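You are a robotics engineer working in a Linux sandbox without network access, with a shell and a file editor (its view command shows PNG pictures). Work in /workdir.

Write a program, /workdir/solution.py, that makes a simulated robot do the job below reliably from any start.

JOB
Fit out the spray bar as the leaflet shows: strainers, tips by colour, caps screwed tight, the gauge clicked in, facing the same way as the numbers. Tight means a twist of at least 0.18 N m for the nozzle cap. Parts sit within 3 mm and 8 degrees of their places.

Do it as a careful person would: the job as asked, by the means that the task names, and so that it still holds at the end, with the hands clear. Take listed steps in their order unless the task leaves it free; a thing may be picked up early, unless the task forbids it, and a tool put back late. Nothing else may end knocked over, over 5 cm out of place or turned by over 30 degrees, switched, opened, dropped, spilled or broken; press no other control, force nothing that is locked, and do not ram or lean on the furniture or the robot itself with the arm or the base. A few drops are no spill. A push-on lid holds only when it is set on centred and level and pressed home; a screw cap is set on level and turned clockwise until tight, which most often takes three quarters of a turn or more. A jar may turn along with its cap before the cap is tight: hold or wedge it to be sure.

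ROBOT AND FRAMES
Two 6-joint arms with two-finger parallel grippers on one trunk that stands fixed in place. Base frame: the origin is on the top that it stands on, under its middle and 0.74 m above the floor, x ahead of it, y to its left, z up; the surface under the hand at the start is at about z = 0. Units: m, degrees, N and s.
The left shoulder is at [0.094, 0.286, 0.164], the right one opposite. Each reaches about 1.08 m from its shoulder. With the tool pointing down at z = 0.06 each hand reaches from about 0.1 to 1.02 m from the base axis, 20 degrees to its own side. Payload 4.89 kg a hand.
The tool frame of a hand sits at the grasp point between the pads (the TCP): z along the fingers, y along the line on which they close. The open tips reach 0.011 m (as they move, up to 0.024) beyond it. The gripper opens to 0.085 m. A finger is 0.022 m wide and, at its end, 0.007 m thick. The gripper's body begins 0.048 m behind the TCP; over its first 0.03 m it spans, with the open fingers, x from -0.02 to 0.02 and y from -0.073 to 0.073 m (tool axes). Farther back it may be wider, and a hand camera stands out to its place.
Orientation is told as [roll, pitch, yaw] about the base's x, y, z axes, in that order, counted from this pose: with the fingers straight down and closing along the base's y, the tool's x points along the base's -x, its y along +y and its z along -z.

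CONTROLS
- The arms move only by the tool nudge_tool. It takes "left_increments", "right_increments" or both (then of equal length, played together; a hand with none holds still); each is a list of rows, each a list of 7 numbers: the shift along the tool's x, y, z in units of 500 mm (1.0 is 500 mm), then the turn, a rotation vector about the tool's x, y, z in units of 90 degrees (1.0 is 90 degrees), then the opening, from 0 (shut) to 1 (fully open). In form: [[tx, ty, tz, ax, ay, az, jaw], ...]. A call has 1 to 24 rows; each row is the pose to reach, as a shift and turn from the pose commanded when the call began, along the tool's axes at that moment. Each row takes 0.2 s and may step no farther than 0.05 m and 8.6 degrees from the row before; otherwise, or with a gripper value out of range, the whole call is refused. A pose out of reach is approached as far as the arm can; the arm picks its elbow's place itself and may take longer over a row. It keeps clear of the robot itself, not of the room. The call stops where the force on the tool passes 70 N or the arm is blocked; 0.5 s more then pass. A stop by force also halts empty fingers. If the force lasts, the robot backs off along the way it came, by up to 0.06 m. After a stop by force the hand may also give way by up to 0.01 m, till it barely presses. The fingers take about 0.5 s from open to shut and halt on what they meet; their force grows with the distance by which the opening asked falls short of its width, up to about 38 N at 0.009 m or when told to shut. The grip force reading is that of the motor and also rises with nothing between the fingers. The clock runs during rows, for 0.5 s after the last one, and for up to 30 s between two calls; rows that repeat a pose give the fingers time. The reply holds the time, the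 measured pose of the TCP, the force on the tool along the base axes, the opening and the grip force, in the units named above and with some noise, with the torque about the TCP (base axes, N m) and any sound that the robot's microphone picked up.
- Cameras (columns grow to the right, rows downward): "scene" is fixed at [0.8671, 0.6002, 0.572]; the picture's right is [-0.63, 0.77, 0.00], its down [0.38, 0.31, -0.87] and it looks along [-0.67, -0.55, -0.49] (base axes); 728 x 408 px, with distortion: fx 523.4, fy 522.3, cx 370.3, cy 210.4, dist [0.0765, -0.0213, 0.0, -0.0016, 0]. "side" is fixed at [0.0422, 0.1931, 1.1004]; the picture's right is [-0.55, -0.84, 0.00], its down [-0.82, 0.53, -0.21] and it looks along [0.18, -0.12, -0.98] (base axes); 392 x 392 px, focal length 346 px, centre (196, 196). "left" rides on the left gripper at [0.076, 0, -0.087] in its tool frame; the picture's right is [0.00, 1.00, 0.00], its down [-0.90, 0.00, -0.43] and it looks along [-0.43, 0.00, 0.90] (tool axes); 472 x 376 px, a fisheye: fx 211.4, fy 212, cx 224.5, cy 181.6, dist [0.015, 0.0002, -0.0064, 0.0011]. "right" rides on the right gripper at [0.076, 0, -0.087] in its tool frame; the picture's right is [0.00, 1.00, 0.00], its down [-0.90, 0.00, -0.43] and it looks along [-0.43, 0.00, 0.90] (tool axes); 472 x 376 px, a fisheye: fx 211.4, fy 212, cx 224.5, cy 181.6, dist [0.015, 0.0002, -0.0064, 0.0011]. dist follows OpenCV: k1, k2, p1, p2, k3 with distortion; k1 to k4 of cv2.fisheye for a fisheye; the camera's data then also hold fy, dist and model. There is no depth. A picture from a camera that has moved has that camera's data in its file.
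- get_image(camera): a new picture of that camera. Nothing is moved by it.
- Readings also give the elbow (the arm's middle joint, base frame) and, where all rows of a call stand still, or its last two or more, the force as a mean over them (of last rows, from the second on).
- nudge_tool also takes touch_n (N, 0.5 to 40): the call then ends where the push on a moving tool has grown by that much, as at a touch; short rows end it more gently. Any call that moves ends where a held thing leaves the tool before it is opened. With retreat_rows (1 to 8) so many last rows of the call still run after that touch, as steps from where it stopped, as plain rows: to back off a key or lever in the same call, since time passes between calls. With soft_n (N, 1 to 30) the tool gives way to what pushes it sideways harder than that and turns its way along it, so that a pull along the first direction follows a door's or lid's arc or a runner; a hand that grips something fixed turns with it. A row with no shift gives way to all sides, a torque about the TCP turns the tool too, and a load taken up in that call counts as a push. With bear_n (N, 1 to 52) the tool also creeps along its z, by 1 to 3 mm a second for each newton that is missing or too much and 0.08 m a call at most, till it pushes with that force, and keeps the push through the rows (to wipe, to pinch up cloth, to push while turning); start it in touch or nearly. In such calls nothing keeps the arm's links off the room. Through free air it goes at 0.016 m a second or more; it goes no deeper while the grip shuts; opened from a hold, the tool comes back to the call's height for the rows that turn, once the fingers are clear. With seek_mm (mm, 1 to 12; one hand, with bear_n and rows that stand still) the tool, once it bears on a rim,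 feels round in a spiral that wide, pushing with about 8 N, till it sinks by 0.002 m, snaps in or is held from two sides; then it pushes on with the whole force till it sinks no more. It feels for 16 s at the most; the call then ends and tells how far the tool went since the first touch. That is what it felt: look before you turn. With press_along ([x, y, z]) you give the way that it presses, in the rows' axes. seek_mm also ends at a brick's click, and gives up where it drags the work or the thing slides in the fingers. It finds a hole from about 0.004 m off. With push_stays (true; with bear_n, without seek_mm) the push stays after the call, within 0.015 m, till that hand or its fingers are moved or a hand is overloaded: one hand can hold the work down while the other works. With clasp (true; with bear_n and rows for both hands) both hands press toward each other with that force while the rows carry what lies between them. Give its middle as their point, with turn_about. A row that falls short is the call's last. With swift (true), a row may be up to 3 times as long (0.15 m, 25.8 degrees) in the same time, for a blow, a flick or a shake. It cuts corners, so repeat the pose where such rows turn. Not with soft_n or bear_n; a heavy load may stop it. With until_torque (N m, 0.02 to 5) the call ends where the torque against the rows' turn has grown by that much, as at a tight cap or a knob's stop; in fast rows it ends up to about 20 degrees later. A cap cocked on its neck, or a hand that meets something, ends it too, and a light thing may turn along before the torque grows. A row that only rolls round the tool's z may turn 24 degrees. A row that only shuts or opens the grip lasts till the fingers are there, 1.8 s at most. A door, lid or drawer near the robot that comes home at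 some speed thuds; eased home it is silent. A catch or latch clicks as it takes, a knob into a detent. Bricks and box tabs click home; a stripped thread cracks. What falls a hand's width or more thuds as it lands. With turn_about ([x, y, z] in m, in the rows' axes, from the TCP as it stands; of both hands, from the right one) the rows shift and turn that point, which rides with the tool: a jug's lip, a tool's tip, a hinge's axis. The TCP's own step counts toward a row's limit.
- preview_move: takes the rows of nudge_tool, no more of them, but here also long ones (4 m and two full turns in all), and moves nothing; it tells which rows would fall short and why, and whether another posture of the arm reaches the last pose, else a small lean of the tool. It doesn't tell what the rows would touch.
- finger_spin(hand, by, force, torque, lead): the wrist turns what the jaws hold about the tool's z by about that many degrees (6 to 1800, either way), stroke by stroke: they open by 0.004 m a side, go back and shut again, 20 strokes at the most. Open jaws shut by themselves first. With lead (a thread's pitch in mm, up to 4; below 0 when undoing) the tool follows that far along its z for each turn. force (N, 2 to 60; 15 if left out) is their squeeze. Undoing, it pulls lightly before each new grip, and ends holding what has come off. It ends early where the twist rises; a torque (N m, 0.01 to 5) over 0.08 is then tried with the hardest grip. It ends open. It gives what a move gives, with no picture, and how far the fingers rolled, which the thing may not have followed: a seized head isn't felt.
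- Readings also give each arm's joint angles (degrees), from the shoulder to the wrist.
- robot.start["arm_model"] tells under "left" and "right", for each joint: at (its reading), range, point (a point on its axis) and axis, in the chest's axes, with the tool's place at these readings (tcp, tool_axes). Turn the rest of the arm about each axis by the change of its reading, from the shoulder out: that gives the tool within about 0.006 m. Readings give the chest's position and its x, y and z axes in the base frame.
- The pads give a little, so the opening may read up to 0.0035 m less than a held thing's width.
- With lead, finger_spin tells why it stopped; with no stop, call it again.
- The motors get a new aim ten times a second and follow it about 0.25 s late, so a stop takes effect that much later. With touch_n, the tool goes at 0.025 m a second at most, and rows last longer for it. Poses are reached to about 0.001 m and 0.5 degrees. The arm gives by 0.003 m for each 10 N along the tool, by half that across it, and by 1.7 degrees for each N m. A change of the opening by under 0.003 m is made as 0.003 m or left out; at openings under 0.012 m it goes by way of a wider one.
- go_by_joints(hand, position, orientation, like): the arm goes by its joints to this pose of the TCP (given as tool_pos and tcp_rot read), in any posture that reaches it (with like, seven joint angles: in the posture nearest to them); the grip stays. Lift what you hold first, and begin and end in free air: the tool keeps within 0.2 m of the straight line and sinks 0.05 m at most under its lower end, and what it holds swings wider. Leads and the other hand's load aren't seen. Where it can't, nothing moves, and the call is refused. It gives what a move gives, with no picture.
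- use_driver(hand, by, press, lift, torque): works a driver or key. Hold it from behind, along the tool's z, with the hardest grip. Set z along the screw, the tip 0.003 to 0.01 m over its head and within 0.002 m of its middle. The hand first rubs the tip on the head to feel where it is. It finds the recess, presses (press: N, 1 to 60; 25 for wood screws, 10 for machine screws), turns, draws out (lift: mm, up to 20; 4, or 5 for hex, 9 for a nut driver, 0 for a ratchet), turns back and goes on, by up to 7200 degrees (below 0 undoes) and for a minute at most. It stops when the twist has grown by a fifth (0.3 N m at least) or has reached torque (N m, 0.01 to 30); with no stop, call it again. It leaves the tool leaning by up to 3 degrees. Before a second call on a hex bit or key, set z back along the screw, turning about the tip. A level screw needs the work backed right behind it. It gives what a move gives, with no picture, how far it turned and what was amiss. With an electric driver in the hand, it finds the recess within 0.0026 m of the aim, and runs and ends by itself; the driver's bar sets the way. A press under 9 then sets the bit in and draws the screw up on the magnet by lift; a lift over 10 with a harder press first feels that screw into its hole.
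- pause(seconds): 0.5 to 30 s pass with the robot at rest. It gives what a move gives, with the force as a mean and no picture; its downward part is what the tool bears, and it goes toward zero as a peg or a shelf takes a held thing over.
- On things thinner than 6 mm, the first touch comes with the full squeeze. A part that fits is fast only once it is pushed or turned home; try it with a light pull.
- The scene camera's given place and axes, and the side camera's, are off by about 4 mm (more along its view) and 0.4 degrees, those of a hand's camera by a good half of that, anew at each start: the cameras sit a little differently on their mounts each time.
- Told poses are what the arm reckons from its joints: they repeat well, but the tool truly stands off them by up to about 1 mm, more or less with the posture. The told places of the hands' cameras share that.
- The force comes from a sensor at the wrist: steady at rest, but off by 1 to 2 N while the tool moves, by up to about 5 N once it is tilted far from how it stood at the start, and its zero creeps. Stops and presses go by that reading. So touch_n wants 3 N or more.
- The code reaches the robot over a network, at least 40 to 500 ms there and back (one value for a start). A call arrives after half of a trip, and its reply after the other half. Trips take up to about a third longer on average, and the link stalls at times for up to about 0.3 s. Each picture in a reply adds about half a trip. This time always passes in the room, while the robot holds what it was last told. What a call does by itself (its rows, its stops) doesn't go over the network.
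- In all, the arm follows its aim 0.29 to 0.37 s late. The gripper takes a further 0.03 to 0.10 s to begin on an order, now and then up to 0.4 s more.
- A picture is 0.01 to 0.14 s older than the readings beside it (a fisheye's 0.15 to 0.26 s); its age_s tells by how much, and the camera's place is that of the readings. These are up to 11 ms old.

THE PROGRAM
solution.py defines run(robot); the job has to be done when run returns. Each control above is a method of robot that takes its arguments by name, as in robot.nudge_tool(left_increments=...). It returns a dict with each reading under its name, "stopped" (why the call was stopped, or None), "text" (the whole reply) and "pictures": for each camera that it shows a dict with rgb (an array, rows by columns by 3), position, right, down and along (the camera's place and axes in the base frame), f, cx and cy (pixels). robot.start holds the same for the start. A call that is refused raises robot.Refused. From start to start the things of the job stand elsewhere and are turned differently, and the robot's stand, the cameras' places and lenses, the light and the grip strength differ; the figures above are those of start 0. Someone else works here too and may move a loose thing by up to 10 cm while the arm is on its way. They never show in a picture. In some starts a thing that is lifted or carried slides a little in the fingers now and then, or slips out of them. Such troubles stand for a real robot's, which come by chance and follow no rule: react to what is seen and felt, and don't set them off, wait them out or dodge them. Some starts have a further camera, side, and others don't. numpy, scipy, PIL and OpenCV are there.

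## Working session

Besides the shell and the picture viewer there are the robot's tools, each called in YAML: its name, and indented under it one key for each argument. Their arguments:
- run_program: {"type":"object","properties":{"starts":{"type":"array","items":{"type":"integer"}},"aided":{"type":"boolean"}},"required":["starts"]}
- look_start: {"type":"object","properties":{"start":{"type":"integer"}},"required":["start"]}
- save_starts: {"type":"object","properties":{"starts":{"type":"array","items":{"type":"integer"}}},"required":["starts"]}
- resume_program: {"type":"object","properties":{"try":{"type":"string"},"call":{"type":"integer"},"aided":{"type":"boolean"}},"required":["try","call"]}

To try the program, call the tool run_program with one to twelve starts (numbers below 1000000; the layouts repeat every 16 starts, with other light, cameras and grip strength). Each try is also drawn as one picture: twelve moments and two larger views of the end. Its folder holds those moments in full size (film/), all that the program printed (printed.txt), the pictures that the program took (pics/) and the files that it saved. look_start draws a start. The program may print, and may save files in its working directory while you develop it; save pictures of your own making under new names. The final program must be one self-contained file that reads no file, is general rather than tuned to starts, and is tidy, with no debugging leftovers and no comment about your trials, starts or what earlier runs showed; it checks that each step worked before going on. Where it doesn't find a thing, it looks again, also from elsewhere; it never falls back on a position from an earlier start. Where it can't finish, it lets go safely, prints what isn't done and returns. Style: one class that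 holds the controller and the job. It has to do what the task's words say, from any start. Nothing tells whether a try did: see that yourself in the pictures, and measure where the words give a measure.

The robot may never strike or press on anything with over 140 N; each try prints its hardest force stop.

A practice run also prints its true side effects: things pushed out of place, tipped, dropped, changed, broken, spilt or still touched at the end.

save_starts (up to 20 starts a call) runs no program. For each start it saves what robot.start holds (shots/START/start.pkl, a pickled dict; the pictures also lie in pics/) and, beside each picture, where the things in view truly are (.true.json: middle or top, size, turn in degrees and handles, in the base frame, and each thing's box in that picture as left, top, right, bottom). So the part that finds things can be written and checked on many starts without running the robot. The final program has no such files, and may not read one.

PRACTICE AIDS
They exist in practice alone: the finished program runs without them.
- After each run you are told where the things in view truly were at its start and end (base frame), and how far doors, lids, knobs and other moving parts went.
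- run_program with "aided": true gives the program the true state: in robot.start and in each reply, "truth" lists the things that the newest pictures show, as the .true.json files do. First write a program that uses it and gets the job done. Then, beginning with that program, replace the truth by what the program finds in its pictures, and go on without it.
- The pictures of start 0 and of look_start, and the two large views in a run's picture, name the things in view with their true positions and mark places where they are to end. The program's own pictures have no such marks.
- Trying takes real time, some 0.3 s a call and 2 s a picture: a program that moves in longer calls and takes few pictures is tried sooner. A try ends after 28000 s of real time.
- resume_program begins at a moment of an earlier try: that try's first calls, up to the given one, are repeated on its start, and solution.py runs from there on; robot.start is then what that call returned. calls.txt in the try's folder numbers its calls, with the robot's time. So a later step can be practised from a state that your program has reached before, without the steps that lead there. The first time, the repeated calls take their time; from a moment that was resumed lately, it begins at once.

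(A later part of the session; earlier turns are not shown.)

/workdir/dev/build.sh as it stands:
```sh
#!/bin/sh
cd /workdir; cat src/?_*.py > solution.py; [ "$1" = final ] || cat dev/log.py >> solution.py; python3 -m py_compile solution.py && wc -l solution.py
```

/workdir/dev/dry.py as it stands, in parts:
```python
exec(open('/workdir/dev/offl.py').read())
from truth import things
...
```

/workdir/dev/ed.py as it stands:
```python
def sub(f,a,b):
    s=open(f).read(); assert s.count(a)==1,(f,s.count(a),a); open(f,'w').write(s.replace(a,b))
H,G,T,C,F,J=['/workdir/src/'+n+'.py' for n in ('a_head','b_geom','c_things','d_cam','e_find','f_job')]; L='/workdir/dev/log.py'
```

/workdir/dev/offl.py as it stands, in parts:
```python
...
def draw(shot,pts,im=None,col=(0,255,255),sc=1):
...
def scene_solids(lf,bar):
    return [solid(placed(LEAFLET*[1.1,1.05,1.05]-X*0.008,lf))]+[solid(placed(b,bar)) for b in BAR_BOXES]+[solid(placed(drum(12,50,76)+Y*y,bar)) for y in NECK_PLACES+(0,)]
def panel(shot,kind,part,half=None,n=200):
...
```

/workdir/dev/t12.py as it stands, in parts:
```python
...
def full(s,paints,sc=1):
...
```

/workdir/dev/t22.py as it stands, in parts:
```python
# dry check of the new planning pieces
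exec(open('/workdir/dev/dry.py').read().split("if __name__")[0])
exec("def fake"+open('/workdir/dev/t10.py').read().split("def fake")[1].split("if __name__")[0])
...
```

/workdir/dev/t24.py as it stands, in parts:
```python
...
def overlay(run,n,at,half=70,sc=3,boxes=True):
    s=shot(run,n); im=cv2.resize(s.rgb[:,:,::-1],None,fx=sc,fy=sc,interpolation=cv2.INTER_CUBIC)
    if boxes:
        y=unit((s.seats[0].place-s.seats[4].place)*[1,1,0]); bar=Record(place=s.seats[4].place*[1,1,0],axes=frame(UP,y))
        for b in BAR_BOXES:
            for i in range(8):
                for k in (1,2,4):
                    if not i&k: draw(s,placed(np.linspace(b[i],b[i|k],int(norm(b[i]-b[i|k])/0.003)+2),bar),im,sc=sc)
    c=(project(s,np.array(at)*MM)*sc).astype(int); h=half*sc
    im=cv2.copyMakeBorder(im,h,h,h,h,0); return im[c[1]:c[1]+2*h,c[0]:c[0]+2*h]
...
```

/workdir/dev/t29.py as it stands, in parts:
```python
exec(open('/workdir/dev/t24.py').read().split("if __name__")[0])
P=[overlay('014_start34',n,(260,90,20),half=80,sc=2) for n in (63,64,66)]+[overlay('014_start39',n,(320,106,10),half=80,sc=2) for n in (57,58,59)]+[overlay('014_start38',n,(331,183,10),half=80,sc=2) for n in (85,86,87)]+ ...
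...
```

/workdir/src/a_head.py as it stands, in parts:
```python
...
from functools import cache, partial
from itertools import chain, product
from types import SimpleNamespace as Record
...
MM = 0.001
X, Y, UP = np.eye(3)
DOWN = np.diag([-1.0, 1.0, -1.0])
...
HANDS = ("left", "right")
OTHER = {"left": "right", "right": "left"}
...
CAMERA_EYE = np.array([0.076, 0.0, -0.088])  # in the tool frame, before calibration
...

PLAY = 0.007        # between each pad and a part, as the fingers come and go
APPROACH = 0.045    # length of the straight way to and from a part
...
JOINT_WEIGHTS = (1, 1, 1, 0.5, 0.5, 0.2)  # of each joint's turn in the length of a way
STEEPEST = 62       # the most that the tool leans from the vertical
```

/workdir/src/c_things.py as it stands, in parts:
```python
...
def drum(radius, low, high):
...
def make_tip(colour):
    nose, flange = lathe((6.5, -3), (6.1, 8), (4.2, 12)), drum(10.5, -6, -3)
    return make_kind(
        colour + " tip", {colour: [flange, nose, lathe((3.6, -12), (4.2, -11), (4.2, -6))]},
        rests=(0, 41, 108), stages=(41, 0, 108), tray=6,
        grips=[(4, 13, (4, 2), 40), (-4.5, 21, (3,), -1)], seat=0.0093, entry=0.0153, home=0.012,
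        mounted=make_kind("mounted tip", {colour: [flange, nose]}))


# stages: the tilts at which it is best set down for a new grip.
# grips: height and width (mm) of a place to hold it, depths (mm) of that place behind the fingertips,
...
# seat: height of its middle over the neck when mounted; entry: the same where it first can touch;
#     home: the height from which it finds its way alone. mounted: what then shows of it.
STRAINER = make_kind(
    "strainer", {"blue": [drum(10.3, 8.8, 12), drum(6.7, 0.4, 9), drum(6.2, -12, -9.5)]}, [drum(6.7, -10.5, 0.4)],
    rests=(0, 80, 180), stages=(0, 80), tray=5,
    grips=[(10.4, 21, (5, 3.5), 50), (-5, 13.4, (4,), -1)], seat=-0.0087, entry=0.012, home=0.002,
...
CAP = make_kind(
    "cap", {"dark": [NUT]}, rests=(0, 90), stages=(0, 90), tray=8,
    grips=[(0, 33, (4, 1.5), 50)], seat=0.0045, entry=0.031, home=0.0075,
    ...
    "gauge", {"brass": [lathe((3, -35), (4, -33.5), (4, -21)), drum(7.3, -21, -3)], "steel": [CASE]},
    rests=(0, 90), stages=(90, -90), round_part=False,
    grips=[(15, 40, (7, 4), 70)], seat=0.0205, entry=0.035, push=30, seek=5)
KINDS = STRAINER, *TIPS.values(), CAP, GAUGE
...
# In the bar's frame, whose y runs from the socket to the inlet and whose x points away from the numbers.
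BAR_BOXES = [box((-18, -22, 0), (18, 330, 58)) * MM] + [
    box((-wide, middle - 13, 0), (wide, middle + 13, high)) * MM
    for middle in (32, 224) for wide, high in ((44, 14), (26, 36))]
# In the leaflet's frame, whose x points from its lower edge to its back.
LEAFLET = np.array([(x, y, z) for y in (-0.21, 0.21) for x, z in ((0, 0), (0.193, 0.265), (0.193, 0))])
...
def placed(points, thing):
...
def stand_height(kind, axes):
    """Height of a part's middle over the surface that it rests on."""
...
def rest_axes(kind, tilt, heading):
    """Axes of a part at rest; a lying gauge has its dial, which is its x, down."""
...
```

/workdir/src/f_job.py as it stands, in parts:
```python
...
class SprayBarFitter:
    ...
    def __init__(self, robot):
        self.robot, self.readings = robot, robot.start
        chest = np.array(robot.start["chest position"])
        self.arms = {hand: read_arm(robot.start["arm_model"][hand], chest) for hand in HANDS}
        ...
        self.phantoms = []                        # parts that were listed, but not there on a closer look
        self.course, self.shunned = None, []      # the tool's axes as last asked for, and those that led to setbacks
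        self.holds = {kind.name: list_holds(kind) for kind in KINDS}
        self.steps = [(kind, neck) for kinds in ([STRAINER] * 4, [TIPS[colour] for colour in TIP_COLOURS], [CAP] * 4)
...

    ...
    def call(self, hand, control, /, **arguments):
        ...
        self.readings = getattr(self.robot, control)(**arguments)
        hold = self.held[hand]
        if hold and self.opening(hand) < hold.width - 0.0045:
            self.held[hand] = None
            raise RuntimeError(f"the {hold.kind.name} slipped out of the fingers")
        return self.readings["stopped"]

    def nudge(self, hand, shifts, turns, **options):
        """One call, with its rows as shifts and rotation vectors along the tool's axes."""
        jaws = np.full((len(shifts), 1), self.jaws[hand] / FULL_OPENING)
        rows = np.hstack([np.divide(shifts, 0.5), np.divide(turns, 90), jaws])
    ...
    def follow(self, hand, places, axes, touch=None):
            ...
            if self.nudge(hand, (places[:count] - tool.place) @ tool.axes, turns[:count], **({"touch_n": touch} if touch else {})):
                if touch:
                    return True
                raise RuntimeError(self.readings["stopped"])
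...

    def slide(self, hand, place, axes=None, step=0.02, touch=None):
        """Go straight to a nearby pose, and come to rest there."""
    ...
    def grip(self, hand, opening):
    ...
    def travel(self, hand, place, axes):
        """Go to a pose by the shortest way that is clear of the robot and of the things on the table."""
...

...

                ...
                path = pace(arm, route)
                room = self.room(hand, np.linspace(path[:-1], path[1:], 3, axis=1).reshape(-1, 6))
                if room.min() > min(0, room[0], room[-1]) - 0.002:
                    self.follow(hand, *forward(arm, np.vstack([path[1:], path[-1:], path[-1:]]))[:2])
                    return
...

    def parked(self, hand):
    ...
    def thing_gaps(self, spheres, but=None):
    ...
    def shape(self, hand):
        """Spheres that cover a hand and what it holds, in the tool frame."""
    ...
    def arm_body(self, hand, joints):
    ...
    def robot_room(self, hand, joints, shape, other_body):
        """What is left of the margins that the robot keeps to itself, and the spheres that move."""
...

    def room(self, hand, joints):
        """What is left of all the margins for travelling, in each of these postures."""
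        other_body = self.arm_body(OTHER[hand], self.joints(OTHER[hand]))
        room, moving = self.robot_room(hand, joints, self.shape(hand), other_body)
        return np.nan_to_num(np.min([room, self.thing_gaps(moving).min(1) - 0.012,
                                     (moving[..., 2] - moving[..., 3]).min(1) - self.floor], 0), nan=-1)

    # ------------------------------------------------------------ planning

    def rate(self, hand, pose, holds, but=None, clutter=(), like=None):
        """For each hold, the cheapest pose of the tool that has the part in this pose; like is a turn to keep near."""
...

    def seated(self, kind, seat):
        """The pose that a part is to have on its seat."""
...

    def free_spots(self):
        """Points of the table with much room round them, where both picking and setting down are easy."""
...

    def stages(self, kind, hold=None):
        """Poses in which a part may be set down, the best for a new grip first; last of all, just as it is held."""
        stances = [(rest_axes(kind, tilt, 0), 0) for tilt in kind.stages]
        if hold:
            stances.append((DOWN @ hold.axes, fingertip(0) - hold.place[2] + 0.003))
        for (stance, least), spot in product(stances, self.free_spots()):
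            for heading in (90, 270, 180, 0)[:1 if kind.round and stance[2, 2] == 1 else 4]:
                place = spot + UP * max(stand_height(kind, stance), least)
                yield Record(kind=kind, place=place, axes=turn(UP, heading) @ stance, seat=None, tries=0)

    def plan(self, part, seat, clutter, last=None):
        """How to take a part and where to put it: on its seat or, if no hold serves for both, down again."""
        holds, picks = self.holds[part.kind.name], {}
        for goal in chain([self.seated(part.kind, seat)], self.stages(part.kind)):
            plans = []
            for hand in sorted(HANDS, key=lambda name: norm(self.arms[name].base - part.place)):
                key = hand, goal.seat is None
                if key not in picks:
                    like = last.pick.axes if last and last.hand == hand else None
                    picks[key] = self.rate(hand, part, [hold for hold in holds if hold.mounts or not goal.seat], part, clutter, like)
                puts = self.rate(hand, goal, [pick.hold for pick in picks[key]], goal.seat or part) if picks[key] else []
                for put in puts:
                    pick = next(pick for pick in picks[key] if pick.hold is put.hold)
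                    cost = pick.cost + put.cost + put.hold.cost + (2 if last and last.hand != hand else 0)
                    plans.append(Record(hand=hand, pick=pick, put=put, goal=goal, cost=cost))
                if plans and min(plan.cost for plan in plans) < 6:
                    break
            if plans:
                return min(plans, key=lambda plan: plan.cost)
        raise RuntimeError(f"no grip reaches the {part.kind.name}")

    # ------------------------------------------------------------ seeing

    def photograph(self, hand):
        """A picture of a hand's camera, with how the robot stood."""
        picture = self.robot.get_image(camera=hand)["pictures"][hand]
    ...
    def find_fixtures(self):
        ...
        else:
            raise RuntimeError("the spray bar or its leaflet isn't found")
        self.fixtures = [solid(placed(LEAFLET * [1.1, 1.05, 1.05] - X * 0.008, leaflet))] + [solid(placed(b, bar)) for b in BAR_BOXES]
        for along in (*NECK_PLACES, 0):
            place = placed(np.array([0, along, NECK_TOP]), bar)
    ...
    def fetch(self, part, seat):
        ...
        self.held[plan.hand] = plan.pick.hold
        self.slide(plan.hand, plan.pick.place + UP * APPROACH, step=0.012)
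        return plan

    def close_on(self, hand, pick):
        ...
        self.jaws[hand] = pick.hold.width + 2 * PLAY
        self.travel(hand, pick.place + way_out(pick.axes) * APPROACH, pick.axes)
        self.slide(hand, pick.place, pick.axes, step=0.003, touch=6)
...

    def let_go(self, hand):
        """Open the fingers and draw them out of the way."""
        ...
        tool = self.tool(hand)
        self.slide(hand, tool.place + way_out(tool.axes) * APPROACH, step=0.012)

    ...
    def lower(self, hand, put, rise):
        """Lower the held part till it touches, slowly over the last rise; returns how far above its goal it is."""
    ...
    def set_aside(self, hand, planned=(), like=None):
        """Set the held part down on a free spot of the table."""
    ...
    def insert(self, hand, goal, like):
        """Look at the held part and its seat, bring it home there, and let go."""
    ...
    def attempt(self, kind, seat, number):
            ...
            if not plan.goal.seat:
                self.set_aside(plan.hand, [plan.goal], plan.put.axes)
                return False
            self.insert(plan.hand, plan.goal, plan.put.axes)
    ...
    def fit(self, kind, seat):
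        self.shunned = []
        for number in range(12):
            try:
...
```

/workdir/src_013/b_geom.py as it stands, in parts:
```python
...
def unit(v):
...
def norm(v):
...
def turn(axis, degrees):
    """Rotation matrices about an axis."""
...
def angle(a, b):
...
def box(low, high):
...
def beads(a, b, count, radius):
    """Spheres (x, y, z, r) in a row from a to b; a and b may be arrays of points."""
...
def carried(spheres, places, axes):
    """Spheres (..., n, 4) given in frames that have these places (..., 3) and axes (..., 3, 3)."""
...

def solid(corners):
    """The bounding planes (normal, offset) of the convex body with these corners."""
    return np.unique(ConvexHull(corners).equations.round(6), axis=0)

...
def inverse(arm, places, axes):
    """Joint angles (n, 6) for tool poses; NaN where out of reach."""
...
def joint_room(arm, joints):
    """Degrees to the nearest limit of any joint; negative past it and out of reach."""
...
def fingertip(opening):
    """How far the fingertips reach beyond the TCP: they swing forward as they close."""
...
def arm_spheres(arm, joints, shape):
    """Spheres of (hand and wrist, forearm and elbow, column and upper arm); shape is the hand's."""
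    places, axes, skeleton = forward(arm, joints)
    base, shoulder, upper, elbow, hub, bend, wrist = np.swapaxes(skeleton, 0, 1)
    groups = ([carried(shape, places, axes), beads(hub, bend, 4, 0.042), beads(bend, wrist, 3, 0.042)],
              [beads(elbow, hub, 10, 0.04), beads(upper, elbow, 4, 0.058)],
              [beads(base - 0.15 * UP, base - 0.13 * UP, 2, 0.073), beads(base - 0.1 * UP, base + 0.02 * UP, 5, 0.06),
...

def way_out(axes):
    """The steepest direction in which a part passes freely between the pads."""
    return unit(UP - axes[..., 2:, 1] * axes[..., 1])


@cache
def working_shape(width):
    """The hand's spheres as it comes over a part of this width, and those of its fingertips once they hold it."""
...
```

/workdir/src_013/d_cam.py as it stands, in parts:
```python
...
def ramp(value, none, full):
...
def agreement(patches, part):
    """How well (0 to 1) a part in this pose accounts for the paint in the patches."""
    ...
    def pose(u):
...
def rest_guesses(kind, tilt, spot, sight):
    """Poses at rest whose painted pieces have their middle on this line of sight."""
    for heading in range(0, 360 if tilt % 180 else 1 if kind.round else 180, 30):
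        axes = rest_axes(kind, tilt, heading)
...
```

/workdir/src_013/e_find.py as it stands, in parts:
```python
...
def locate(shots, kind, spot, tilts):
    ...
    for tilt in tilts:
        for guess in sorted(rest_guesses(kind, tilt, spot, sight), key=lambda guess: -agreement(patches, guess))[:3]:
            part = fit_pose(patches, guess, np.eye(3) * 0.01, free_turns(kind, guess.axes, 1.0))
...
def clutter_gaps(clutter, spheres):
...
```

View /workdir/start0/pics/000_scene.png

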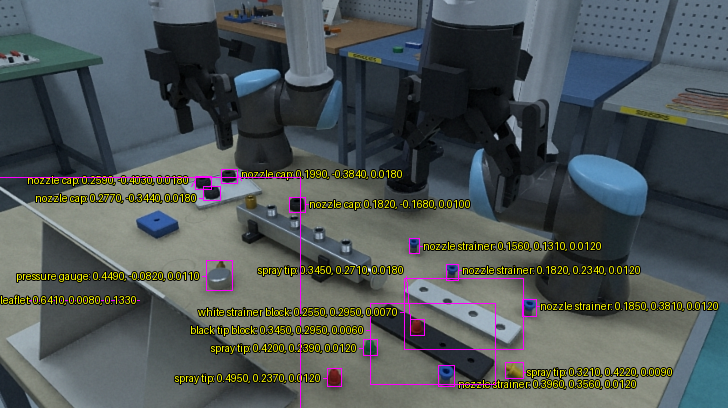

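```bash
cd /workdir && cp -r src src_014 && cat > /tmp/e1.py <<'E'
exec(open('dev/ed.py').read())
sub(H,"PLAY = 0.007 ","PLAY = 0.005 ")
# arm model
sub(G,'''    """Spheres of (hand and wrist, forearm and elbow, column and upper arm); shape is the hand's."""''',
'''    """Spheres of (hand and wrist, forearm and the motors' ends, column and upper arm); shape is the hand's."""''')
sub(G,'''    groups = ([carried(shape, places, axes), beads(hub, bend, 4, 0.042), beads(bend, wrist, 3, 0.042)],
              [beads(elbow, hub, 10, 0.04), beads(upper, elbow, 4, 0.058)],''',
'''    motors = [beads(a + 0.03 * unit(a - b), a, 1, 0.05) for a, b in ((hub, bend), (bend, wrist), (wrist, places))]
    groups = ([carried(shape, places, axes), beads(hub, bend, 4, 0.042), beads(bend, wrist, 3, 0.042)],
              [beads(elbow, hub, 10, 0.04), beads(upper, elbow, 4, 0.058), *motors],''')
sub(G,'''def way_out(axes):
    """The steepest direction in which a part passes freely between the pads."""
    return unit(UP - axes[..., 2:, 1] * axes[..., 1])


''','')
sub(G,'''def solid(corners):
    """The bounding planes (normal, offset) of the convex body with these corners."""
    return np.unique(ConvexHull(corners).equations.round(6), axis=0)''',
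'''def solid(corners, margin=0.0):
    """The bounding planes (normal, offset) of the convex body with these corners, grown by a margin."""
    return np.unique(ConvexHull(corners).equations.round(6), axis=0) - [0, 0, 0, margin]''')
# things
sub(T,'''BAR_BOXES = [box((-18, -22, 0), (18, 330, 58)) * MM] + [
    box((-wide, middle - 13, 0), (wide, middle + 13, high)) * MM
    for middle in (32, 224) for wide, high in ((44, 14), (26, 36))]''',
'''BAR_BODY = box((-17, -21, 0), (17, 301, 57)) * MM
BAR_FEET = [box((-wide, middle - 12, 0), (wide, middle + 12, high)) * MM
            for middle in (32, 224) for wide, high in ((43, 13), (25, 35))]
BAR_INLET = [piece[::2, [0, 2, 1]] + UP * 0.042 for piece in (drum(13, 301, 331), drum(20.5, 331, 337))]''')
sub(T,"rests=(0, 41, 108), stages=(41, 0, 108), tray=6,","rests=(0, 41, 108), stages={41: 0, 0: 0, 108: 5}, tray=6,")
sub(T,"rests=(0, 80, 180), stages=(0, 80), tray=5,","rests=(0, 80, 180), stages={0: 0, 80: 1.5}, tray=5,")
sub(T,"rests=(0, 90), stages=(0, 90), tray=8,","rests=(0, 90), stages={0: 0}, tray=8,")
sub(T,"rests=(0, 90), stages=(90, -90), round_part=False,","rests=(0, 90), stages={90: 0, -90: 0}, round_part=False,")
sub(T,"entry=0.035, push=30","entry=0.035, home=0.0205, push=30")
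sub(T,"# stages: the tilts at which it is best set down for a new grip.","# stages: the tilts at which it may be set down for a new grip, with their costs.")
sub(T,'''#     home: the height from which it finds its way alone. mounted: what then shows of it.''',
'''#     home: the height from which it finds its way alone. mounted: what then shows of it.
# push, seek: with what force (N) and how widely (mm) its hole is felt for.''')
sub(C,"    for heading in range(0, 360 if tilt % 180 else 1 if kind.round else 180, 30):",
      "    for heading in range(0, 360 if tilt % 180 else 1 if kind.round else 180, 60 if kind.round else 30):")
sub(F,"key=lambda guess: -agreement(patches, guess))[:3]:","key=lambda guess: -agreement(patches, guess))[:6]:")
# job
sub(J,'''                if touch:
                    return True''','''                if touch and "blocked" not in self.readings["stopped"]:
                    return True''')
sub(J,'''                room = self.room(hand, np.linspace(path[:-1], path[1:], 3, axis=1).reshape(-1, 6))
                if room.min() > min(0, room[0], room[-1]) - 0.002:
''','''                if self.is_clear(hand, np.linspace(path[:-1], path[1:], 3, axis=1).reshape(-1, 6)):
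''')
sub(J,'''    def room(self, hand, joints):
        """What is left of all the margins for travelling, in each of these postures."""
        other_body = self.arm_body(OTHER[hand], self.joints(OTHER[hand]))
        room, moving = self.robot_room(hand, joints, self.shape(hand), other_body)
        return np.nan_to_num(np.min([room, self.thing_gaps(moving).min(1) - 0.012,
                                     (moving[..., 2] - moving[..., 3]).min(1) - self.floor], 0), nan=-1)
''','''    def table_room(self, spheres):
        """What is left of the margins to the table and to the things on it."""
        return np.minimum(self.thing_gaps(spheres) - 0.012, spheres[..., 2] - spheres[..., 3] - self.floor).min(-1)

    def room(self, hand, joints):
        """What is left of all the margins for travelling, in each of these postures."""
        other_body = self.arm_body(OTHER[hand], self.joints(OTHER[hand]))
        room, moving = self.robot_room(hand, joints, self.shape(hand), other_body)
        return np.nan_to_num(np.minimum(room, self.table_room(moving)), nan=-1)

    def is_clear(self, hand, path):
        """Whether a path keeps all margins. Near its ends it may be as tight as they are."""
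        room = self.room(hand, path)
        least = [min(room[end], 0) * ramp(norm((path - path[end]) * JOINT_WEIGHTS), 25, 10) for end in (0, -1)]
        return (room > np.minimum(*least) - 0.002).all()
''')
s=open(J).read()
a=s.index("    def rate(self"); b=s.index("    def seated(self")
s=s[:a]+'''    def hand_costs(self, pose, places, axes, shapes, but, clutter):
        """How awkward the hand stands in these poses round a part; infinite where it would hit something."""
        spheres = carried(shapes, places, axes)
        table, things = (spheres[..., 2] - spheres[..., 3]).min(1), self.thing_gaps(spheres, but).min(1)
        sights = beads(pose.place, places + axes @ (CAMERA_EYE - UP * APPROACH), 9, 0.015)[:, 2:]
        costs = (angle(axes[..., 2], -UP) / 40) ** 2 + 2 * axes[:, 2, 1] ** 2 + ramp(table, 0.004, 0.001)
        costs += 4 * ramp(things, 0.01, 0) ** 2 + 2 * ramp(self.thing_gaps(sights, but).min(1), 0, -0.015)
        if clutter:
            costs += 12 * ramp(clutter_gaps(clutter, spheres).min(1), 0.005, -0.003) ** 2
        for shunned in self.shunned:
            costs += 2 * ramp(np.einsum("nij,ij->n", axes, shunned), 2, 3)
        return np.where((table > 0.001) & (things > 0), costs, np.inf)

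    def arm_costs(self, hand, places, axes, shapes):
        """How awkward the arm stands in, over and behind these poses; infinite where it can't."""
        idle, rooms, limits = self.arm_body(OTHER[hand], self.parked(OTHER[hand])), [], []
        for way in (0 * UP, UP, -axes[..., 2]):
            joints = inverse(self.arms[hand], places + way * APPROACH, axes)
            room, moving = self.robot_room(hand, joints, shapes, idle)
            rooms += [room, self.table_room(moving[:, shapes.shape[1]:])]
            limits.append(joint_room(self.arms[hand], joints))
        room = np.min(rooms, 0)
        return np.where(room > 0, 3 * ramp(room, 0.02, 0) ** 2 + ramp(np.min(limits, 0), 25, 0), np.inf)

    def rate(self, hand, pose, holds, but=None, clutter=(), like=None):
        """For each hold, the cheapest pose of the tool that has the part in this pose; like is a turn to keep near."""
        spins = pose.axes @ turn(UP, np.arange(0, 360, 15 if pose.kind.round else 360))
        axes = spins @ np.array([hold.axes.T for hold in holds])[:, None]
        places = pose.place - np.einsum("hsij,hj->hsi", axes, [hold.place for hold in holds])
        reached = joint_room(self.arms[hand], inverse(self.arms[hand], places, axes)).reshape(len(holds), -1) > 0
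        owners, spun = np.nonzero(reached & (angle(axes[..., 2], -UP) < STEEPEST) & (np.abs(axes[..., 2, 1]) < 0.75))
        places, axes = places[owners, spun], axes[owners, spun]
        shapes = np.array([working_shape(hold.width) for hold in holds])[owners]
        costs = self.hand_costs(pose, places, axes, shapes, but, clutter)
        if like is not None:
            costs += 1.5 * ramp(np.einsum("nij,ij->n", axes, like), 3, 2.5)
        least, best, waiting = np.full(len(holds), np.inf), {}, np.argsort(costs)
        while len(waiting := waiting[costs[waiting] < least[owners[waiting]]]):
            batch, waiting = waiting[:100], waiting[100:]
            for k, cost in zip(batch, costs[batch] + self.arm_costs(hand, places[batch], axes[batch], shapes[batch])):
                if cost < least[owners[k]]:
                    least[owners[k]] = cost
                    best[owners[k]] = Record(place=places[k], axes=axes[k], cost=cost, hold=holds[owners[k]])
        return list(best.values())

'''+s[b:]
a=s.index("    def stages(self"); b=s.index("    # ------------------------------------------------------------ seeing")
s=s[:a]+'''    def stages(self, kind, hold=None):
        """Poses in which a part may be set down, each with a cost; the dearest have it just as it is held."""
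        stances = [(rest_axes(kind, tilt, 0), 0, cost) for tilt, cost in kind.stages.items()]
        if hold:
            stances.append((DOWN @ hold.axes, fingertip(0) - hold.place[2] + 0.003, 12))
        for (stance, least, cost), (rank, spot) in product(stances, enumerate(self.free_spots())):
            for heading in (90, 270, 180, 0)[:1 if kind.round and stance[2, 2] == 1 else 4]:
                yield Record(kind=kind, place=spot + UP * max(stand_height(kind, stance), least),
                             axes=turn(UP, heading) @ stance, seat=None, tries=0, cost=5 + cost + 0.3 * rank)

    def plan(self, part, seat, clutter, last=None):
        """How to take a part and where to put it: on its seat or, where that is much easier, down for a new grip."""
        @cache
        def picks(hand, mounting):
            holds = [hold for hold in self.holds[part.kind.name] if hold.mounts or not mounting]
            return self.rate(hand, part, holds, part, clutter, last.pick.axes if last and last.hand == hand else None)

        hands, best = sorted(HANDS, key=lambda name: norm(self.arms[name].base - part.place)), Record(cost=np.inf)
        for goal, hand in product([self.seated(part.kind, seat), *self.stages(part.kind)], hands):
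            base = (0 if goal.seat else goal.cost + 4 * self.regrips) + (2 if last and last.hand != hand else 0)
            if base + 3 > best.cost:
                continue
            hopeful = {id(pick.hold): pick for pick in picks(hand, bool(goal.seat))
                       if base + pick.cost + pick.hold.cost + 0.5 < best.cost}
            holds = [pick.hold for pick in hopeful.values()]
            for put in self.rate(hand, goal, holds, goal.seat or part) if holds else ():
                pick = hopeful[id(put.hold)]
                cost = base + pick.cost + put.cost + put.hold.cost
                if cost < best.cost:
                    best = Record(hand=hand, pick=pick, put=put, goal=goal, cost=cost)
        if np.isinf(best.cost):
            raise RuntimeError(f"no grip reaches the {part.kind.name}")
        return best

'''+s[b:]
open(J,'w').write(s)
sub(J,'''        self.fixtures = [solid(placed(LEAFLET * [1.1, 1.05, 1.05] - X * 0.008, leaflet))] + [solid(placed(b, bar)) for b in BAR_BOXES]
''','''        self.fixtures = [solid(placed(LEAFLET, leaflet), 0.012)]
        self.fixtures += [solid(placed(piece, bar), 0.001) for piece in (BAR_BODY, *BAR_FEET, *BAR_INLET)]
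''')
sub(J,'''        self.slide(plan.hand, plan.pick.place + UP * APPROACH, step=0.012)
        return plan
''','''        self.lift(plan.hand)
        return plan
''')
sub(J,"self.travel(hand, pick.place + way_out(pick.axes) * APPROACH, pick.axes)","self.travel(hand, pick.place - pick.axes[:, 2] * APPROACH, pick.axes)")
sub(J,'''    def let_go(self, hand):''','''    def lift(self, hand):
        """Raise the held part: straight up or, close beside the bar, back along the tool."""
        tool = self.tool(hand)
        ways = np.array([UP, 0.1 * UP - tool.axes[:, 2]]) * APPROACH
        swept = carried(self.shape(hand), tool.place + np.linspace(0.2 * ways, ways, 6), tool.axes)
        room = np.minimum(self.thing_gaps(swept).min((0, 2)), 0.003)
        self.slide(hand, tool.place + ways[room.argmax()], step=0.012)

    def let_go(self, hand):''')
sub(J,"tool.place + way_out(tool.axes) * APPROACH, step=0.012)","tool.place - tool.axes[:, 2] * APPROACH, step=0.012)")
sub(J,'''        hold = self.held[hand]
        for goal in chain(planned, self.stages(hold.kind, hold)):
            for put in self.rate(hand, goal, [hold], like=like):
                self.lower(hand, put, 0)
                self.loose.insert(0, goal)
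                return self.let_go(hand)
''','''        hold = self.held[hand]
        for goals in (planned, self.stages(hold.kind, hold)):
            options = [(goal, put) for goal in goals for put in self.rate(hand, goal, [hold], like=like)]
            if options:
                goal, put = min(options, key=lambda option: option[0].cost + option[1].cost)
                self.lower(hand, put, 0)
                self.loose.insert(0, goal)
                return self.let_go(hand)
''')
sub(J,'''        self.course, self.shunned = None, []      # the tool's axes as last asked for, and those that led to setbacks
''','''        self.course, self.shunned = DOWN, []      # the tool's axes as last asked for, and those that led to setbacks
        self.regrips = 0                          # how often the present part has been set down on purpose
''')
sub(J,'''                self.set_aside(plan.hand, [plan.goal], plan.put.axes)
''','''                self.regrips += 1
                self.set_aside(plan.hand, [plan.goal], plan.put.axes)
''')
sub(J,"        self.shunned = []\n        for number","        self.shunned, self.regrips = [], 0\n        for number")
sub(H,"from itertools import chain, product","from itertools import product")
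for f in ('dev/offl.py','dev/dry.py','dev/t24.py'):
    s=open(f).read()
    s=s.replace("[solid(placed(LEAFLET*[1.1,1.05,1.05]-X*0.008,lf))]+[solid(placed(b,bar)) for b in BAR_BOXES]","[solid(placed(LEAFLET,lf),0.012)]+[solid(placed(b,bar),0.001) for b in (BAR_BODY,*BAR_FEET,*BAR_INLET)]")
    s=s.replace("for b in BAR_BOXES:","for b in BAR_INLET: draw(s,placed(b,bar),im,col=(0,0,255),sc=sc)\n        for b in (BAR_BODY,*BAR_FEET):")
    open(f,'w').write(s)
E
python3 /tmp/e1.py && dev/build.sh && cat dev/load.py && export OMP_NUM_THREADS=1 && (python3 dev/dry.py 0 1 2 3 4 5 6 7 > /tmp/d1 2>&1 & python3 dev/dry.py 8 9 10 11 12 13 14 15 > /tmp/d2 2>&1; wait; cat /tmp/d1 /tmp/d2 | cut -c1-150)
```

```text
1474 solution.py
import sys,pickle,glob,time,json
sys.path.insert(0,'/workdir/dev')
exec(''.join(open(f).read() for f in sorted(glob.glob('/workdir/src/?_*.py')) if 'c_cam' not in f))
from mont import mont
== 0 setup 6.0 [ 0.3   -0.173  0.074] [[0.41, 0.13], [0.19, -0.05], [0.42, -0.19], [0.42, 0.03]]
   strainer [185 381  12] 0 l c4.0(2.7,1.2,0.0) lean40 w21 tilt40>40 1.1s
   red tip [321 422   9] 108 l c8.9(2.1,0.8,1.0) lean-50 w21 tilt58>9 STAGE [0.41 0.13 0.01] t41 0.3s
   cap [ 199 -384   17] 0 r c7.9(5.5,0.6,1.8) lean-30 w33 tilt30>30 0.8s
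   cap [ 259 -403   17] 0 l c4.5(3.3,0.1,1.1) lean-10 w33 tilt10>10 1.0s
   cap [ 277 -344   17] 0 l c4.1(2.0,0.3,1.8) lean-20 w33 tilt20>20 1.1s
   gauge [449 -82  11] 90 l c3.9(1.9,1.8,0.3) lean-50 w40 tilt40>50 0.2s
   t 9.6
== 1 setup 5.6 [ 0.298 -0.122  0.074] [[0.18, -0.01], [0.18, 0.09], [0.35, -0.35], [0.39, -0.18]]
   cap [ 191 -369   10] 0 r c4.6(3.3,1.0,0.3) lean40 w33 tilt40>40 0.7s
   cap [ 216 -163   17] 0 r c4.2(2.2,0.3,1.8) lean20 w33 tilt20>20 1.2s
   cap [ 259 -372   10] 0 r c2.9(2.0,0.6,0.3) lean30 w33 tilt30>30 0.3s
   gauge [ 488 -341   11] 90 r c6.6(1.9,4.2,0.5) lean-50 w40 tilt40>56 0.2s
   t 8.0
== 2 setup 5.4 [ 0.247 -0.222  0.074] [[0.38, -0.11], [0.39, 0.05], [0.42, 0.34], [0.43, 0.22]]
   strainer [ 97 239  16] 0 l c2.5(1.9,0.6,0.0) lean30 w21 tilt30>30 0.6s
   strainer [200  66   9] 80 r c13.7(6.0,0.1,1.1) lean-70 w21 tilt18>10 STAGE [ 0.38 -0.11  0.01] t80 0.3s
   red tip [227 328  12] 0 l c3.5(1.8,0.6,1.1) lean30 w13 tilt30>30 0.5s
   red tip [275  95  12] 0 l c5.0(3.9,0.1,1.0) lean-10 w13 tilt10>10 0.2s
   cap [ 171 -370   17] 0 r c8.7(6.3,0.6,1.8) lean-30 w33 tilt30>30 1.8s
   cap [ 239 -348   17] 0 r c6.0(3.6,0.6,1.8) lean30 w33 tilt30>30 1.0s
   gauge [ 434 -273   11] 90 r c4.8(1.1,1.6,2.1) lean-50 w40 tilt40>50 0.2s
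   t 8.6
== 3 setup 5.7 [ 0.299 -0.174  0.074] [[0.19, -0.01], [0.18, -0.15], [0.4, -0.07], [0.19, 0.1]]
   strainer [181 359  12] 0 l c3.8(2.6,1.2,0.0) lean40 w21 tilt40>40 1.1s
   cap [  50 -260   10] 0 r c4.0(2.7,1.0,0.3) lean40 w33 tilt40>40 0.8s
   cap [ 189 -461   10] 0 r c4.8(3.4,1.0,0.3) lean40 w33 tilt40>40 0.5s
   gauge [ 433 -374   35] 0 r c0.9(0.6,0.3,0.1) lean0 w40 tilt15>15 0.5s
   t 9.2
== 4 setup 5.8 [ 0.299 -0.172  0.074] [[0.18, -0.0], [0.18, 0.1], [0.4, -0.2], [0.4, -0.04]]
   strainer [175 293   9] 80 l c26.1(17.3,0.6,1.8) lean110 w21 tilt33>30 STAGE [ 0.18 -0.    0.01] t80 0.4s
   strainer [189 394  16] 0 l c4.0(2.7,1.0,0.3) lean40 w21 tilt40>40 1.1s
   strainer [207 349  16] 0 l c3.1(2.5,0.6,0.0) lean30 w21 tilt30>30 1.4s
   cap [ 283 -345   17] 0 l c3.6(2.4,0.1,1.1) lean-10 w33 tilt10>10 1.2s
   gauge [ 474 -406   11] 90 r c6.9(1.8,3.5,1.6) lean-40 w40 tilt50>57 0.1s
   t 9.4
== 5 setup 5.8 [ 0.299 -0.173  0.074] [[0.19, -0.06], [0.18, 0.09], [0.41, -0.2], [0.18, -0.16]]
   cap [ 181 -364   17] 0 r c7.8(5.0,1.0,1.8) lean40 w33 tilt40>40 1.1s
   cap [ 201 -289   17] 0 r c6.1(3.8,0.6,1.8) lean30 w33 tilt30>30 1.1s
   gauge [ 557 -336   11] 90 r c4.8(1.6,2.0,1.2) lean-40 w40 tilt50>48 0.1s
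   t 8.3
== 6 setup 5.7 [ 0.298 -0.173  0.074] [[0.19, 0.12], [0.18, -0.07], [0.39, 0.12], [0.43, -0.35]]
   strainer [154 332  12] 0 l c4.0(2.8,1.2,0.0) lean40 w21 tilt40>40 1.0s
   cap [ 129 -230   17] 0 r c5.4(3.0,0.6,1.8) lean30 w33 tilt30>30 1.3s
   cap [ 183 -382   10] 0 r c5.0(3.7,1.0,0.3) lean40 w33 tilt40>40 0.6s
   cap [ 242 -217   17] 0 r c4.4(2.3,0.3,1.8) lean20 w33 tilt20>20 1.2s
   gauge [ 335 -318   11] 90 r c6.8(2.2,3.5,1.1) lean40 w40 tilt50>42 0.2s
   t 10.0
== 7 setup 5.5 [ 0.299 -0.271  0.074] [[0.19, -0.13], [0.4, -0.17], [0.42, -0.27], [0.43, 0.35]]
   strainer [182 319  12] 0 l c3.2(2.0,1.2,0.0) lean40 w21 tilt40>40 1.2s
   red tip [243 331  12] 0 l c3.2(1.5,0.6,1.1) lean30 w13 tilt30>30 0.6s
   red tip [320 106   9] 108 r c12.6(1.4,1.1,0.0) lean-100 w21 tilt17>8 STAGE [ 0.19 -0.13  0.01] t108 0.3s
   red tip [417 207   9] 108 r c8.4(0.6,2.5,0.3) lean90 w21 tilt18>49 STAGE [ 0.19 -0.13  0.01] t41 0.3s
   cap [  75 -263   10] 0 r c4.1(2.8,1.0,0.3) lean40 w33 tilt40>40 0.8s
   cap [ 273 -439   17] 0 l c4.3(3.1,0.1,1.1) lean10 w33 tilt10>10 1.1s
   cap [ 336 -413   17] 0 l c3.6(2.4,0.1,1.1) lean-10 w33 tilt10>10 1.3s
   gauge [ 539 -324   11] 90 r c10.3(2.3,0.7,2.3) lean-80 w40 tilt10>10 STAGE [ 0.19 -0.13  0.01] t90 0.3s
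   t 10.1
== 8 setup 5.9 [ 0.299 -0.173  0.074] [[0.19, -0.02], [0.19, 0.14], [0.18, -0.16], [0.4, -0.08]]
   strainer [230 435  12] 0 l c2.9(2.2,0.6,0.0) lean30 w21 tilt30>30 0.6s
   cap [  98 -229   10] 0 r c3.2(2.3,0.6,0.3) lean30 w33 tilt30>30 0.8s
   cap [ 305 -274   17] 0 l c2.7(1.5,0.1,1.1) lean-10 w33 tilt10>10 1.1s
   gauge [ 409 -181   11] 90 l c5.5(1.7,3.4,0.4) lean-60 w40 tilt30>61 0.1s
   t 8.5
== 9 setup 5.6 [ 0.248 -0.175  0.074] [[0.35, -0.07], [0.41, 0.35], [0.43, -0.23], [0.16, 0.14]]
   strainer [ 54 295  12] 0 l c4.2(2.9,1.2,0.0) lean40 w21 tilt40>40 1.0s
   red tip [288 450  12] 0 l c2.6(1.5,0.3,0.8) lean20 w13 tilt20>20 0.3s
   cap [  10 -224   10] 0 r c3.1(2.2,0.6,0.3) lean30 w33 tilt30>30 0.9s
   cap [ 276 -289   17] 0 r c4.8(2.8,0.3,1.8) lean-20 w33 tilt20>20 1.2s
   gauge [ 327 -211   11] 90 l c5.3(2.1,2.8,0.3) lean-60 w40 tilt30>60 0.2s
   t 7.8
== 10 setup 5.5 [ 0.299 -0.174  0.074] [[0.19, -0.07], [0.41, -0.07], [0.18, 0.03], [0.42, 0.03]]
   strainer [237 400  12] 0 l c2.7(2.0,0.6,0.0) lean30 w21 tilt30>30 0.6s
   cap [ 167 -344   10] 0 r c4.9(3.6,1.0,0.3) lean40 w33 tilt40>40 0.7s
   gauge [ 406 -193   11] 90 r c4.4(1.6,1.7,1.1) lean-40 w40 tilt50>42 0.2s
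   t 8.4
== 11 setup 5.6 [ 0.3   -0.223  0.074] [[0.19, -0.09], [0.27, 0.26], [0.2, -0.19], [0.37, -0.13]]
   strainer [215 111   9] 80 r c8.0(2.5,4.5,1.0) lean-50 w21 tilt30>50 0.2s
   red tip [410 232   9] 108 l c12.1(0.6,1.2,0.3) lean-100 w21 tilt8>17 STAGE [ 0.19 -0.09  0.01] t108 0.3s
   cap [ 220 -332   17] 0 r c6.1(3.8,0.6,1.8) lean30 w33 tilt30>30 1.1s
   cap [ 269 -384   17] 0 l c3.6(2.5,0.1,1.1) lean-10 w33 tilt10>10 1.2s
   gauge [ 548 -310   11] 90 r c5.3(2.1,1.8,1.4) lean-50 w40 tilt40>52 0.2s
   t 8.6
== 12 setup 6.0 [ 0.299 -0.172  0.074] [[0.41, -0.06], [0.19, 0.13], [0.19, -0.05], [0.32, -0.35]]
   strainer [209 330  12] 0 l c2.8(2.1,0.6,0.0) lean30 w21 tilt30>30 0.6s
   cap [ 148 -305   17] 0 r c7.4(5.1,0.6,1.8) lean-30 w33 tilt30>30 1.0s
   cap [ 207 -240   17] 0 r c5.4(3.3,0.3,1.8) lean20 w33 tilt20>20 1.3s
   cap [ 208 -320   17] 0 r c6.6(4.3,0.6,1.8) lean-30 w33 tilt30>30 1.2s
   gauge [ 434 -459   11] 90 r c5.0(2.0,1.0,2.0) lean-40 w40 tilt50>40 0.2s
   t 10.3
== 13 setup 5.8 [ 0.299 -0.173  0.074] [[0.19, 0.13], [0.18, -0.05], [0.21, -0.2], [0.38, -0.08]]
   strainer [195 328  12] 0 l c3.1(2.5,0.6,0.0) lean30 w21 tilt30>30 1.3s
   cap [ 215 -386   17] 0 r c7.1(4.7,0.6,1.8) lean-30 w33 tilt30>30 1.0s
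   cap [ 277 -384   17] 0 l c3.6(2.4,0.1,1.1) lean-10 w33 tilt10>10 1.2s
   gauge [ 576 -239   11] 90 r c4.8(1.9,1.6,1.3) lean-50 w40 tilt40>50 0.2s
   t 9.6
== 14 setup 5.7 [ 0.298 -0.172  0.074] [[0.18, -0.09], [0.4, -0.2], [0.17, 0.14], [0.32, -0.35]]
   strainer [194 349  12] 0 l c3.4(2.1,1.2,0.0) lean40 w21 tilt40>40 1.1s
   cap [ 156 -276   17] 0 r c6.4(4.0,0.6,1.8) lean30 w33 tilt30>30 1.2s
   cap [ 159 -207   17] 0 r c5.0(2.6,0.6,1.8) lean30 w33 tilt30>30 1.3s
   cap [ 229 -227   17] 0 r c4.6(2.6,0.3,1.8) lean20 w33 tilt20>20 1.3s
   gauge [ 526 -264   11] 90 l c5.1(2.3,1.7,1.1) lean-40 w40 tilt50>42 0.2s
   t 10.4
== 15 setup 5.6 [ 0.299 -0.173  0.074] [[0.19, -0.07], [0.17, 0.16], [0.41, 0.15], [0.39, -0.19]]
   strainer [167 308  12] 0 l c3.3(2.1,1.2,0.0) lean40 w21 tilt40>40 1.2s
   strainer [201 405  12] 0 l c3.6(2.4,1.2,0.0) lean40 w21 tilt40>40 1.1s
   gauge [ 438 -276   11] 90 r c4.5(1.8,1.7,1.1) lean-40 w40 tilt50>42 0.2s
   t 9.0
```

```bash
cd /workdir && for r in 014_start36 013_start20 014_start34 013_start18 014_start43 013_start27; do echo "## $r"; grep -m2 -B1 -A8 "locate strainer.* t80 " runs/$r/log.txt | cut -c1-150 | head -14; done
```

```text
## 014_start36
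  209 c85   inspect p23-24 [[-12, -40, -60], [-11, 41, -59]]
  209 c85   locate strainer (333.9 415.1 8.7) t80 h59 m0.96 TRUE-est (0.1 -0.1 0.3) t79 y-22
  209 c85   plan left c13.1(9.3 2.7 1.0) lean-80 w13 tilt 0>0 STAGE (185.0 155.0 8.6) t80
  218 c89   inspect p25-26 [[-15, -40, -60], [-14, 40, -60]]
  218 c89   locate strainer (334.5 415.0 8.7) t80 h58 m0.95 TRUE-est (-0.5 -0.0 0.3) t79 y-22
  218 c89   plan left c16.0(12.2 2.7 1.0) lean-80 w13 tilt 0>0 STAGE (185.0 155.0 8.6) t80
  227 c92   closed op 13.6 off (0.3 0.4 0.8)
  229 c94     > stopped in row 11 (left hand): the held thing left the tool;   F [0.0, 0.1, 0.2] op 0.0
  233 c94 !! SETBACK the strainer slipped out of the fingers
  236 c96 == strainer 3 try 2 real 306
  256 c106 stock p30 eyes ['(-2.8 -0.7 2.9)', '(0.8 -0.7 1.4)'] socket (299.1 -173.6 74.5) gau[473, -408]0.97 cap[282, -347]0.97 cap[232, -96]0.97 cap
  256 c106   plan left c0.7(0.4 0.3 0.0) lean20 w21 tilt 20>20 
  274 c110   inspect p31-32 [[-11, 41, -59], [-12, -39, -59]]
## 013_start20
  158 c82   inspect p23-24 [[-19, 40, -58], [-21, -40, -59]]
  158 c82   locate strainer (175.6 293.4 8.8) t80 h-156 m0.90 TRUE-est (-0.6 -0.4 -0.8) t80 y143
  158 c82   plan left c8.0(6.7 0.2 1.1) lean-90 w21 tilt 18>10 STAGE (180.0 -5.0 8.8) t80
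  173 c88   inspect p25-26 [[-16, -22, -59], [-17, 58, -60]]
  173 c88   locate strainer (174.3 293.8 7.6) t75 h-156 m0.91 TRUE-est (0.7 -0.8 0.4) t80 y143
  173 c88   plan left c6.8(4.4 0.5 1.8) lean-100 w21 tilt 29>20 STAGE (180.0 -5.0 8.8) t80
  181 c91   closed op 20.5 off (-0.2 -0.3 0.1)
  195 c98   inspect p27-28 [[-18, 40, -59], [-18, -40, -60]]
  195 c98   held d (0.2 0.1 0.2) turn [ 0.  -0.1  0. ] m0.83 tilt 79.8 TRUE-old(tool) (0.3 0.5 -1.8) t85 y74
  198 c101     > stopped in row 19 (left hand): TOUCH on   F [1.5, -0.9, 1.0] op 0.0205
  203 c101   lowered short -0.4 F [1.5, -0.9, 1.0]
  210 c105 == strainer 4 try 1 real 386
  210 c105   plan right c3.7(1.1 1.8 0.8) lean-50 w21 tilt 30>50 
## 014_start34
  198 c85   inspect p25-26 [[-10, -40, -58], [-9, 40, -58]]
  198 c85   locate strainer (152.4 145.9 20.7) t80 h-14 m0.96 TRUE-est (0.6 0.1 1.3) t79 y-49
  198 c85   plan left c5.5(2.8 1.6 1.1) lean-40 w21 tilt 40>40 
  208 c88   closed op 20.0 off (0.7 -0.8 0.1)
  219 c94   inspect p27-28 [[-38, -40, -77], [-21, 40, -57]]
  219 c94   held d (0.0 0.0 0.1) turn [ 0.  -0.4  0. ] m0.95 tilt 0.1 TRUE-old(tool) (1.0 -0.3 0.0) t1 y-147
  219 c94   rim (250.2 -95.3 73.5) m0.49 d (0.3 0.9 -1.0)
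  223 c97     > stopped in row 24 (left hand): TOUCH on   F [-1.3, 0.6, -0.3] op 0.02
  229 c97   lowered short 5.8 F [-1.3, 0.6, -0.3]
  237 c103   inspect p29-30 [[-18, 40, -59], [-19, -40, -60]]
--
  248 c108   inspect p31-32 [[-15, -41, -85], [-15, 40, -60]]
  248 c108   locate strainer (200.3 64.8 8.7) t80 h-46 m0.96 TRUE-est (-0.3 1.2 -0.7) t80 y-168
  248 c108   plan left c6.0(5.3 0.4 0.3) lean-80 w13 tilt 0>0 STAGE (380.0 -110.0 8.6) t80
## 013_start18
  165 c83   inspect p23-24 [[-15, -40, -86], [-15, 40, -60]]
  165 c83   locate strainer (200.5 65.8 8.8) t80 h-46 m0.93 TRUE-est (-0.5 0.2 -0.8) t80 y-168
  165 c83   plan left c5.4(5.1 0.3 0.0) lean-80 w13 tilt 0>0 STAGE (380.0 -110.0 8.8) t80
  171 c87   inspect p25-26 [[-15, 40, -85], [-15, -39, -60]]
  171 c87   locate strainer (200.8 65.6 8.8) t80 h-46 m0.91 TRUE-est (-0.8 0.4 -0.8) t80 y-168
  171 c87   plan left c4.0(3.7 0.3 0.0) lean-80 w13 tilt 0>0 STAGE (380.0 -110.0 8.8) t80
  179 c90   closed op 13.3 off (0.4 -0.2 0.1)
  191 c96   inspect p27-28 [[-15, 40, -60], [-16, -40, -60]]
  191 c96   held d (4.6 0.1 -6.8) turn [  0.  -19.6   0. ] m0.85 tilt 60.2 TRUE-old(tool) (0.6 0.4 0.7) t80 y-33
  191 c96 !! SETBACK the strainer can't be put in place as it is held
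  194 c97 !! SETBACK there is nowhere to set the strainer down
  198 c98 !! SETBACK there is nowhere to set the strainer down
  201 c99 !! SETBACK there is nowhere to set the strainer down
## 014_start43
  150 c81   inspect p23-24 [[-14, -39, -59], [-14, 39, -60]]
  150 c81   locate strainer (214.8 111.3 8.6) t80 h0 m0.96 TRUE-est (0.2 -0.3 -0.6) t80 y100
  150 c81   plan left c6.4(3.0 3.1 0.3) lean-50 w21 tilt 30>50 
  157 c85   inspect p25-26 [[-10, 41, -59], [3, -40, -80]]
  157 c85   locate strainer (214.3 110.9 8.5) t80 h1 m0.95 TRUE-est (0.7 0.1 -0.5) t80 y100
  157 c85   plan left c4.9(1.5 3.1 0.3) lean-50 w21 tilt 30>50 
  164 c88   closed op 19.9 off (0.2 0.2 -0.3)
  175 c94   inspect p27-28 [[-69, -60, -95], [-69, 41, -94]]
  175 c94   held d (0.0 0.1 -0.0) turn [0.  0.2 0. ] m0.74 tilt 0.3 TRUE-old(tool) (-0.4 -0.1 0.0) t1 y-30
  175 c94   rim (301.7 -159.4 74.3) m0.31 d (2.6 2.3 -0.2)
  179 c97     > stopped in row 13 (left hand): TOUCH on   F [3.6, 2.2, 0.5] op 0.0199
  182 c97   lowered short 18.1 F [3.6, 2.2, 0.5]
  182 c98     > stopped in row 2 (left hand): it sank and bears again, or is held from two sides;  the left tool went since the first touch: [-0.0005,
## 013_start27
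  168 c81   inspect p23-24 [[-13, -40, -60], [-13, 40, -60]]
  168 c81   locate strainer (214.9 111.1 8.8) t80 h0 m0.94 TRUE-est (0.1 -0.1 -0.8) t80 y100
  168 c81   plan left c6.1(2.7 3.1 0.3) lean-50 w21 tilt 30>50 
  176 c85   inspect p25-26 [[2, -20, -80], [-10, 60, -59]]
  176 c85   locate strainer (214.8 110.7 8.8) t80 h0 m0.94 TRUE-est (0.2 0.3 -0.8) t80 y100
  176 c85   plan left c4.7(1.3 3.1 0.3) lean-50 w21 tilt 30>50 
  184 c88   closed op 20.0 off (0.2 0.1 -0.3)
  196 c94   inspect p27-28 [[-69, -60, -95], [-69, 40, -95]]
  196 c94   held d (0.2 -0.1 -0.0) turn [0.  0.6 0. ] m0.80 tilt 0.8 TRUE-old(tool) (0.3 0.6 -0.2) t0 y-31
  196 c94   rim (300.9 -159.5 73.9) m0.38 d (0.9 0.6 -0.6)
  200 c97     > stopped in row 23 (left hand): TOUCH on   F [-0.9, 0.6, -0.8] op 0.02
  206 c97   lowered short 8.0 F [-0.9, 0.6, -0.8]
  214 c103   inspect p29-30 [[-43, 40, -72], [-69, -40, -94]]
```

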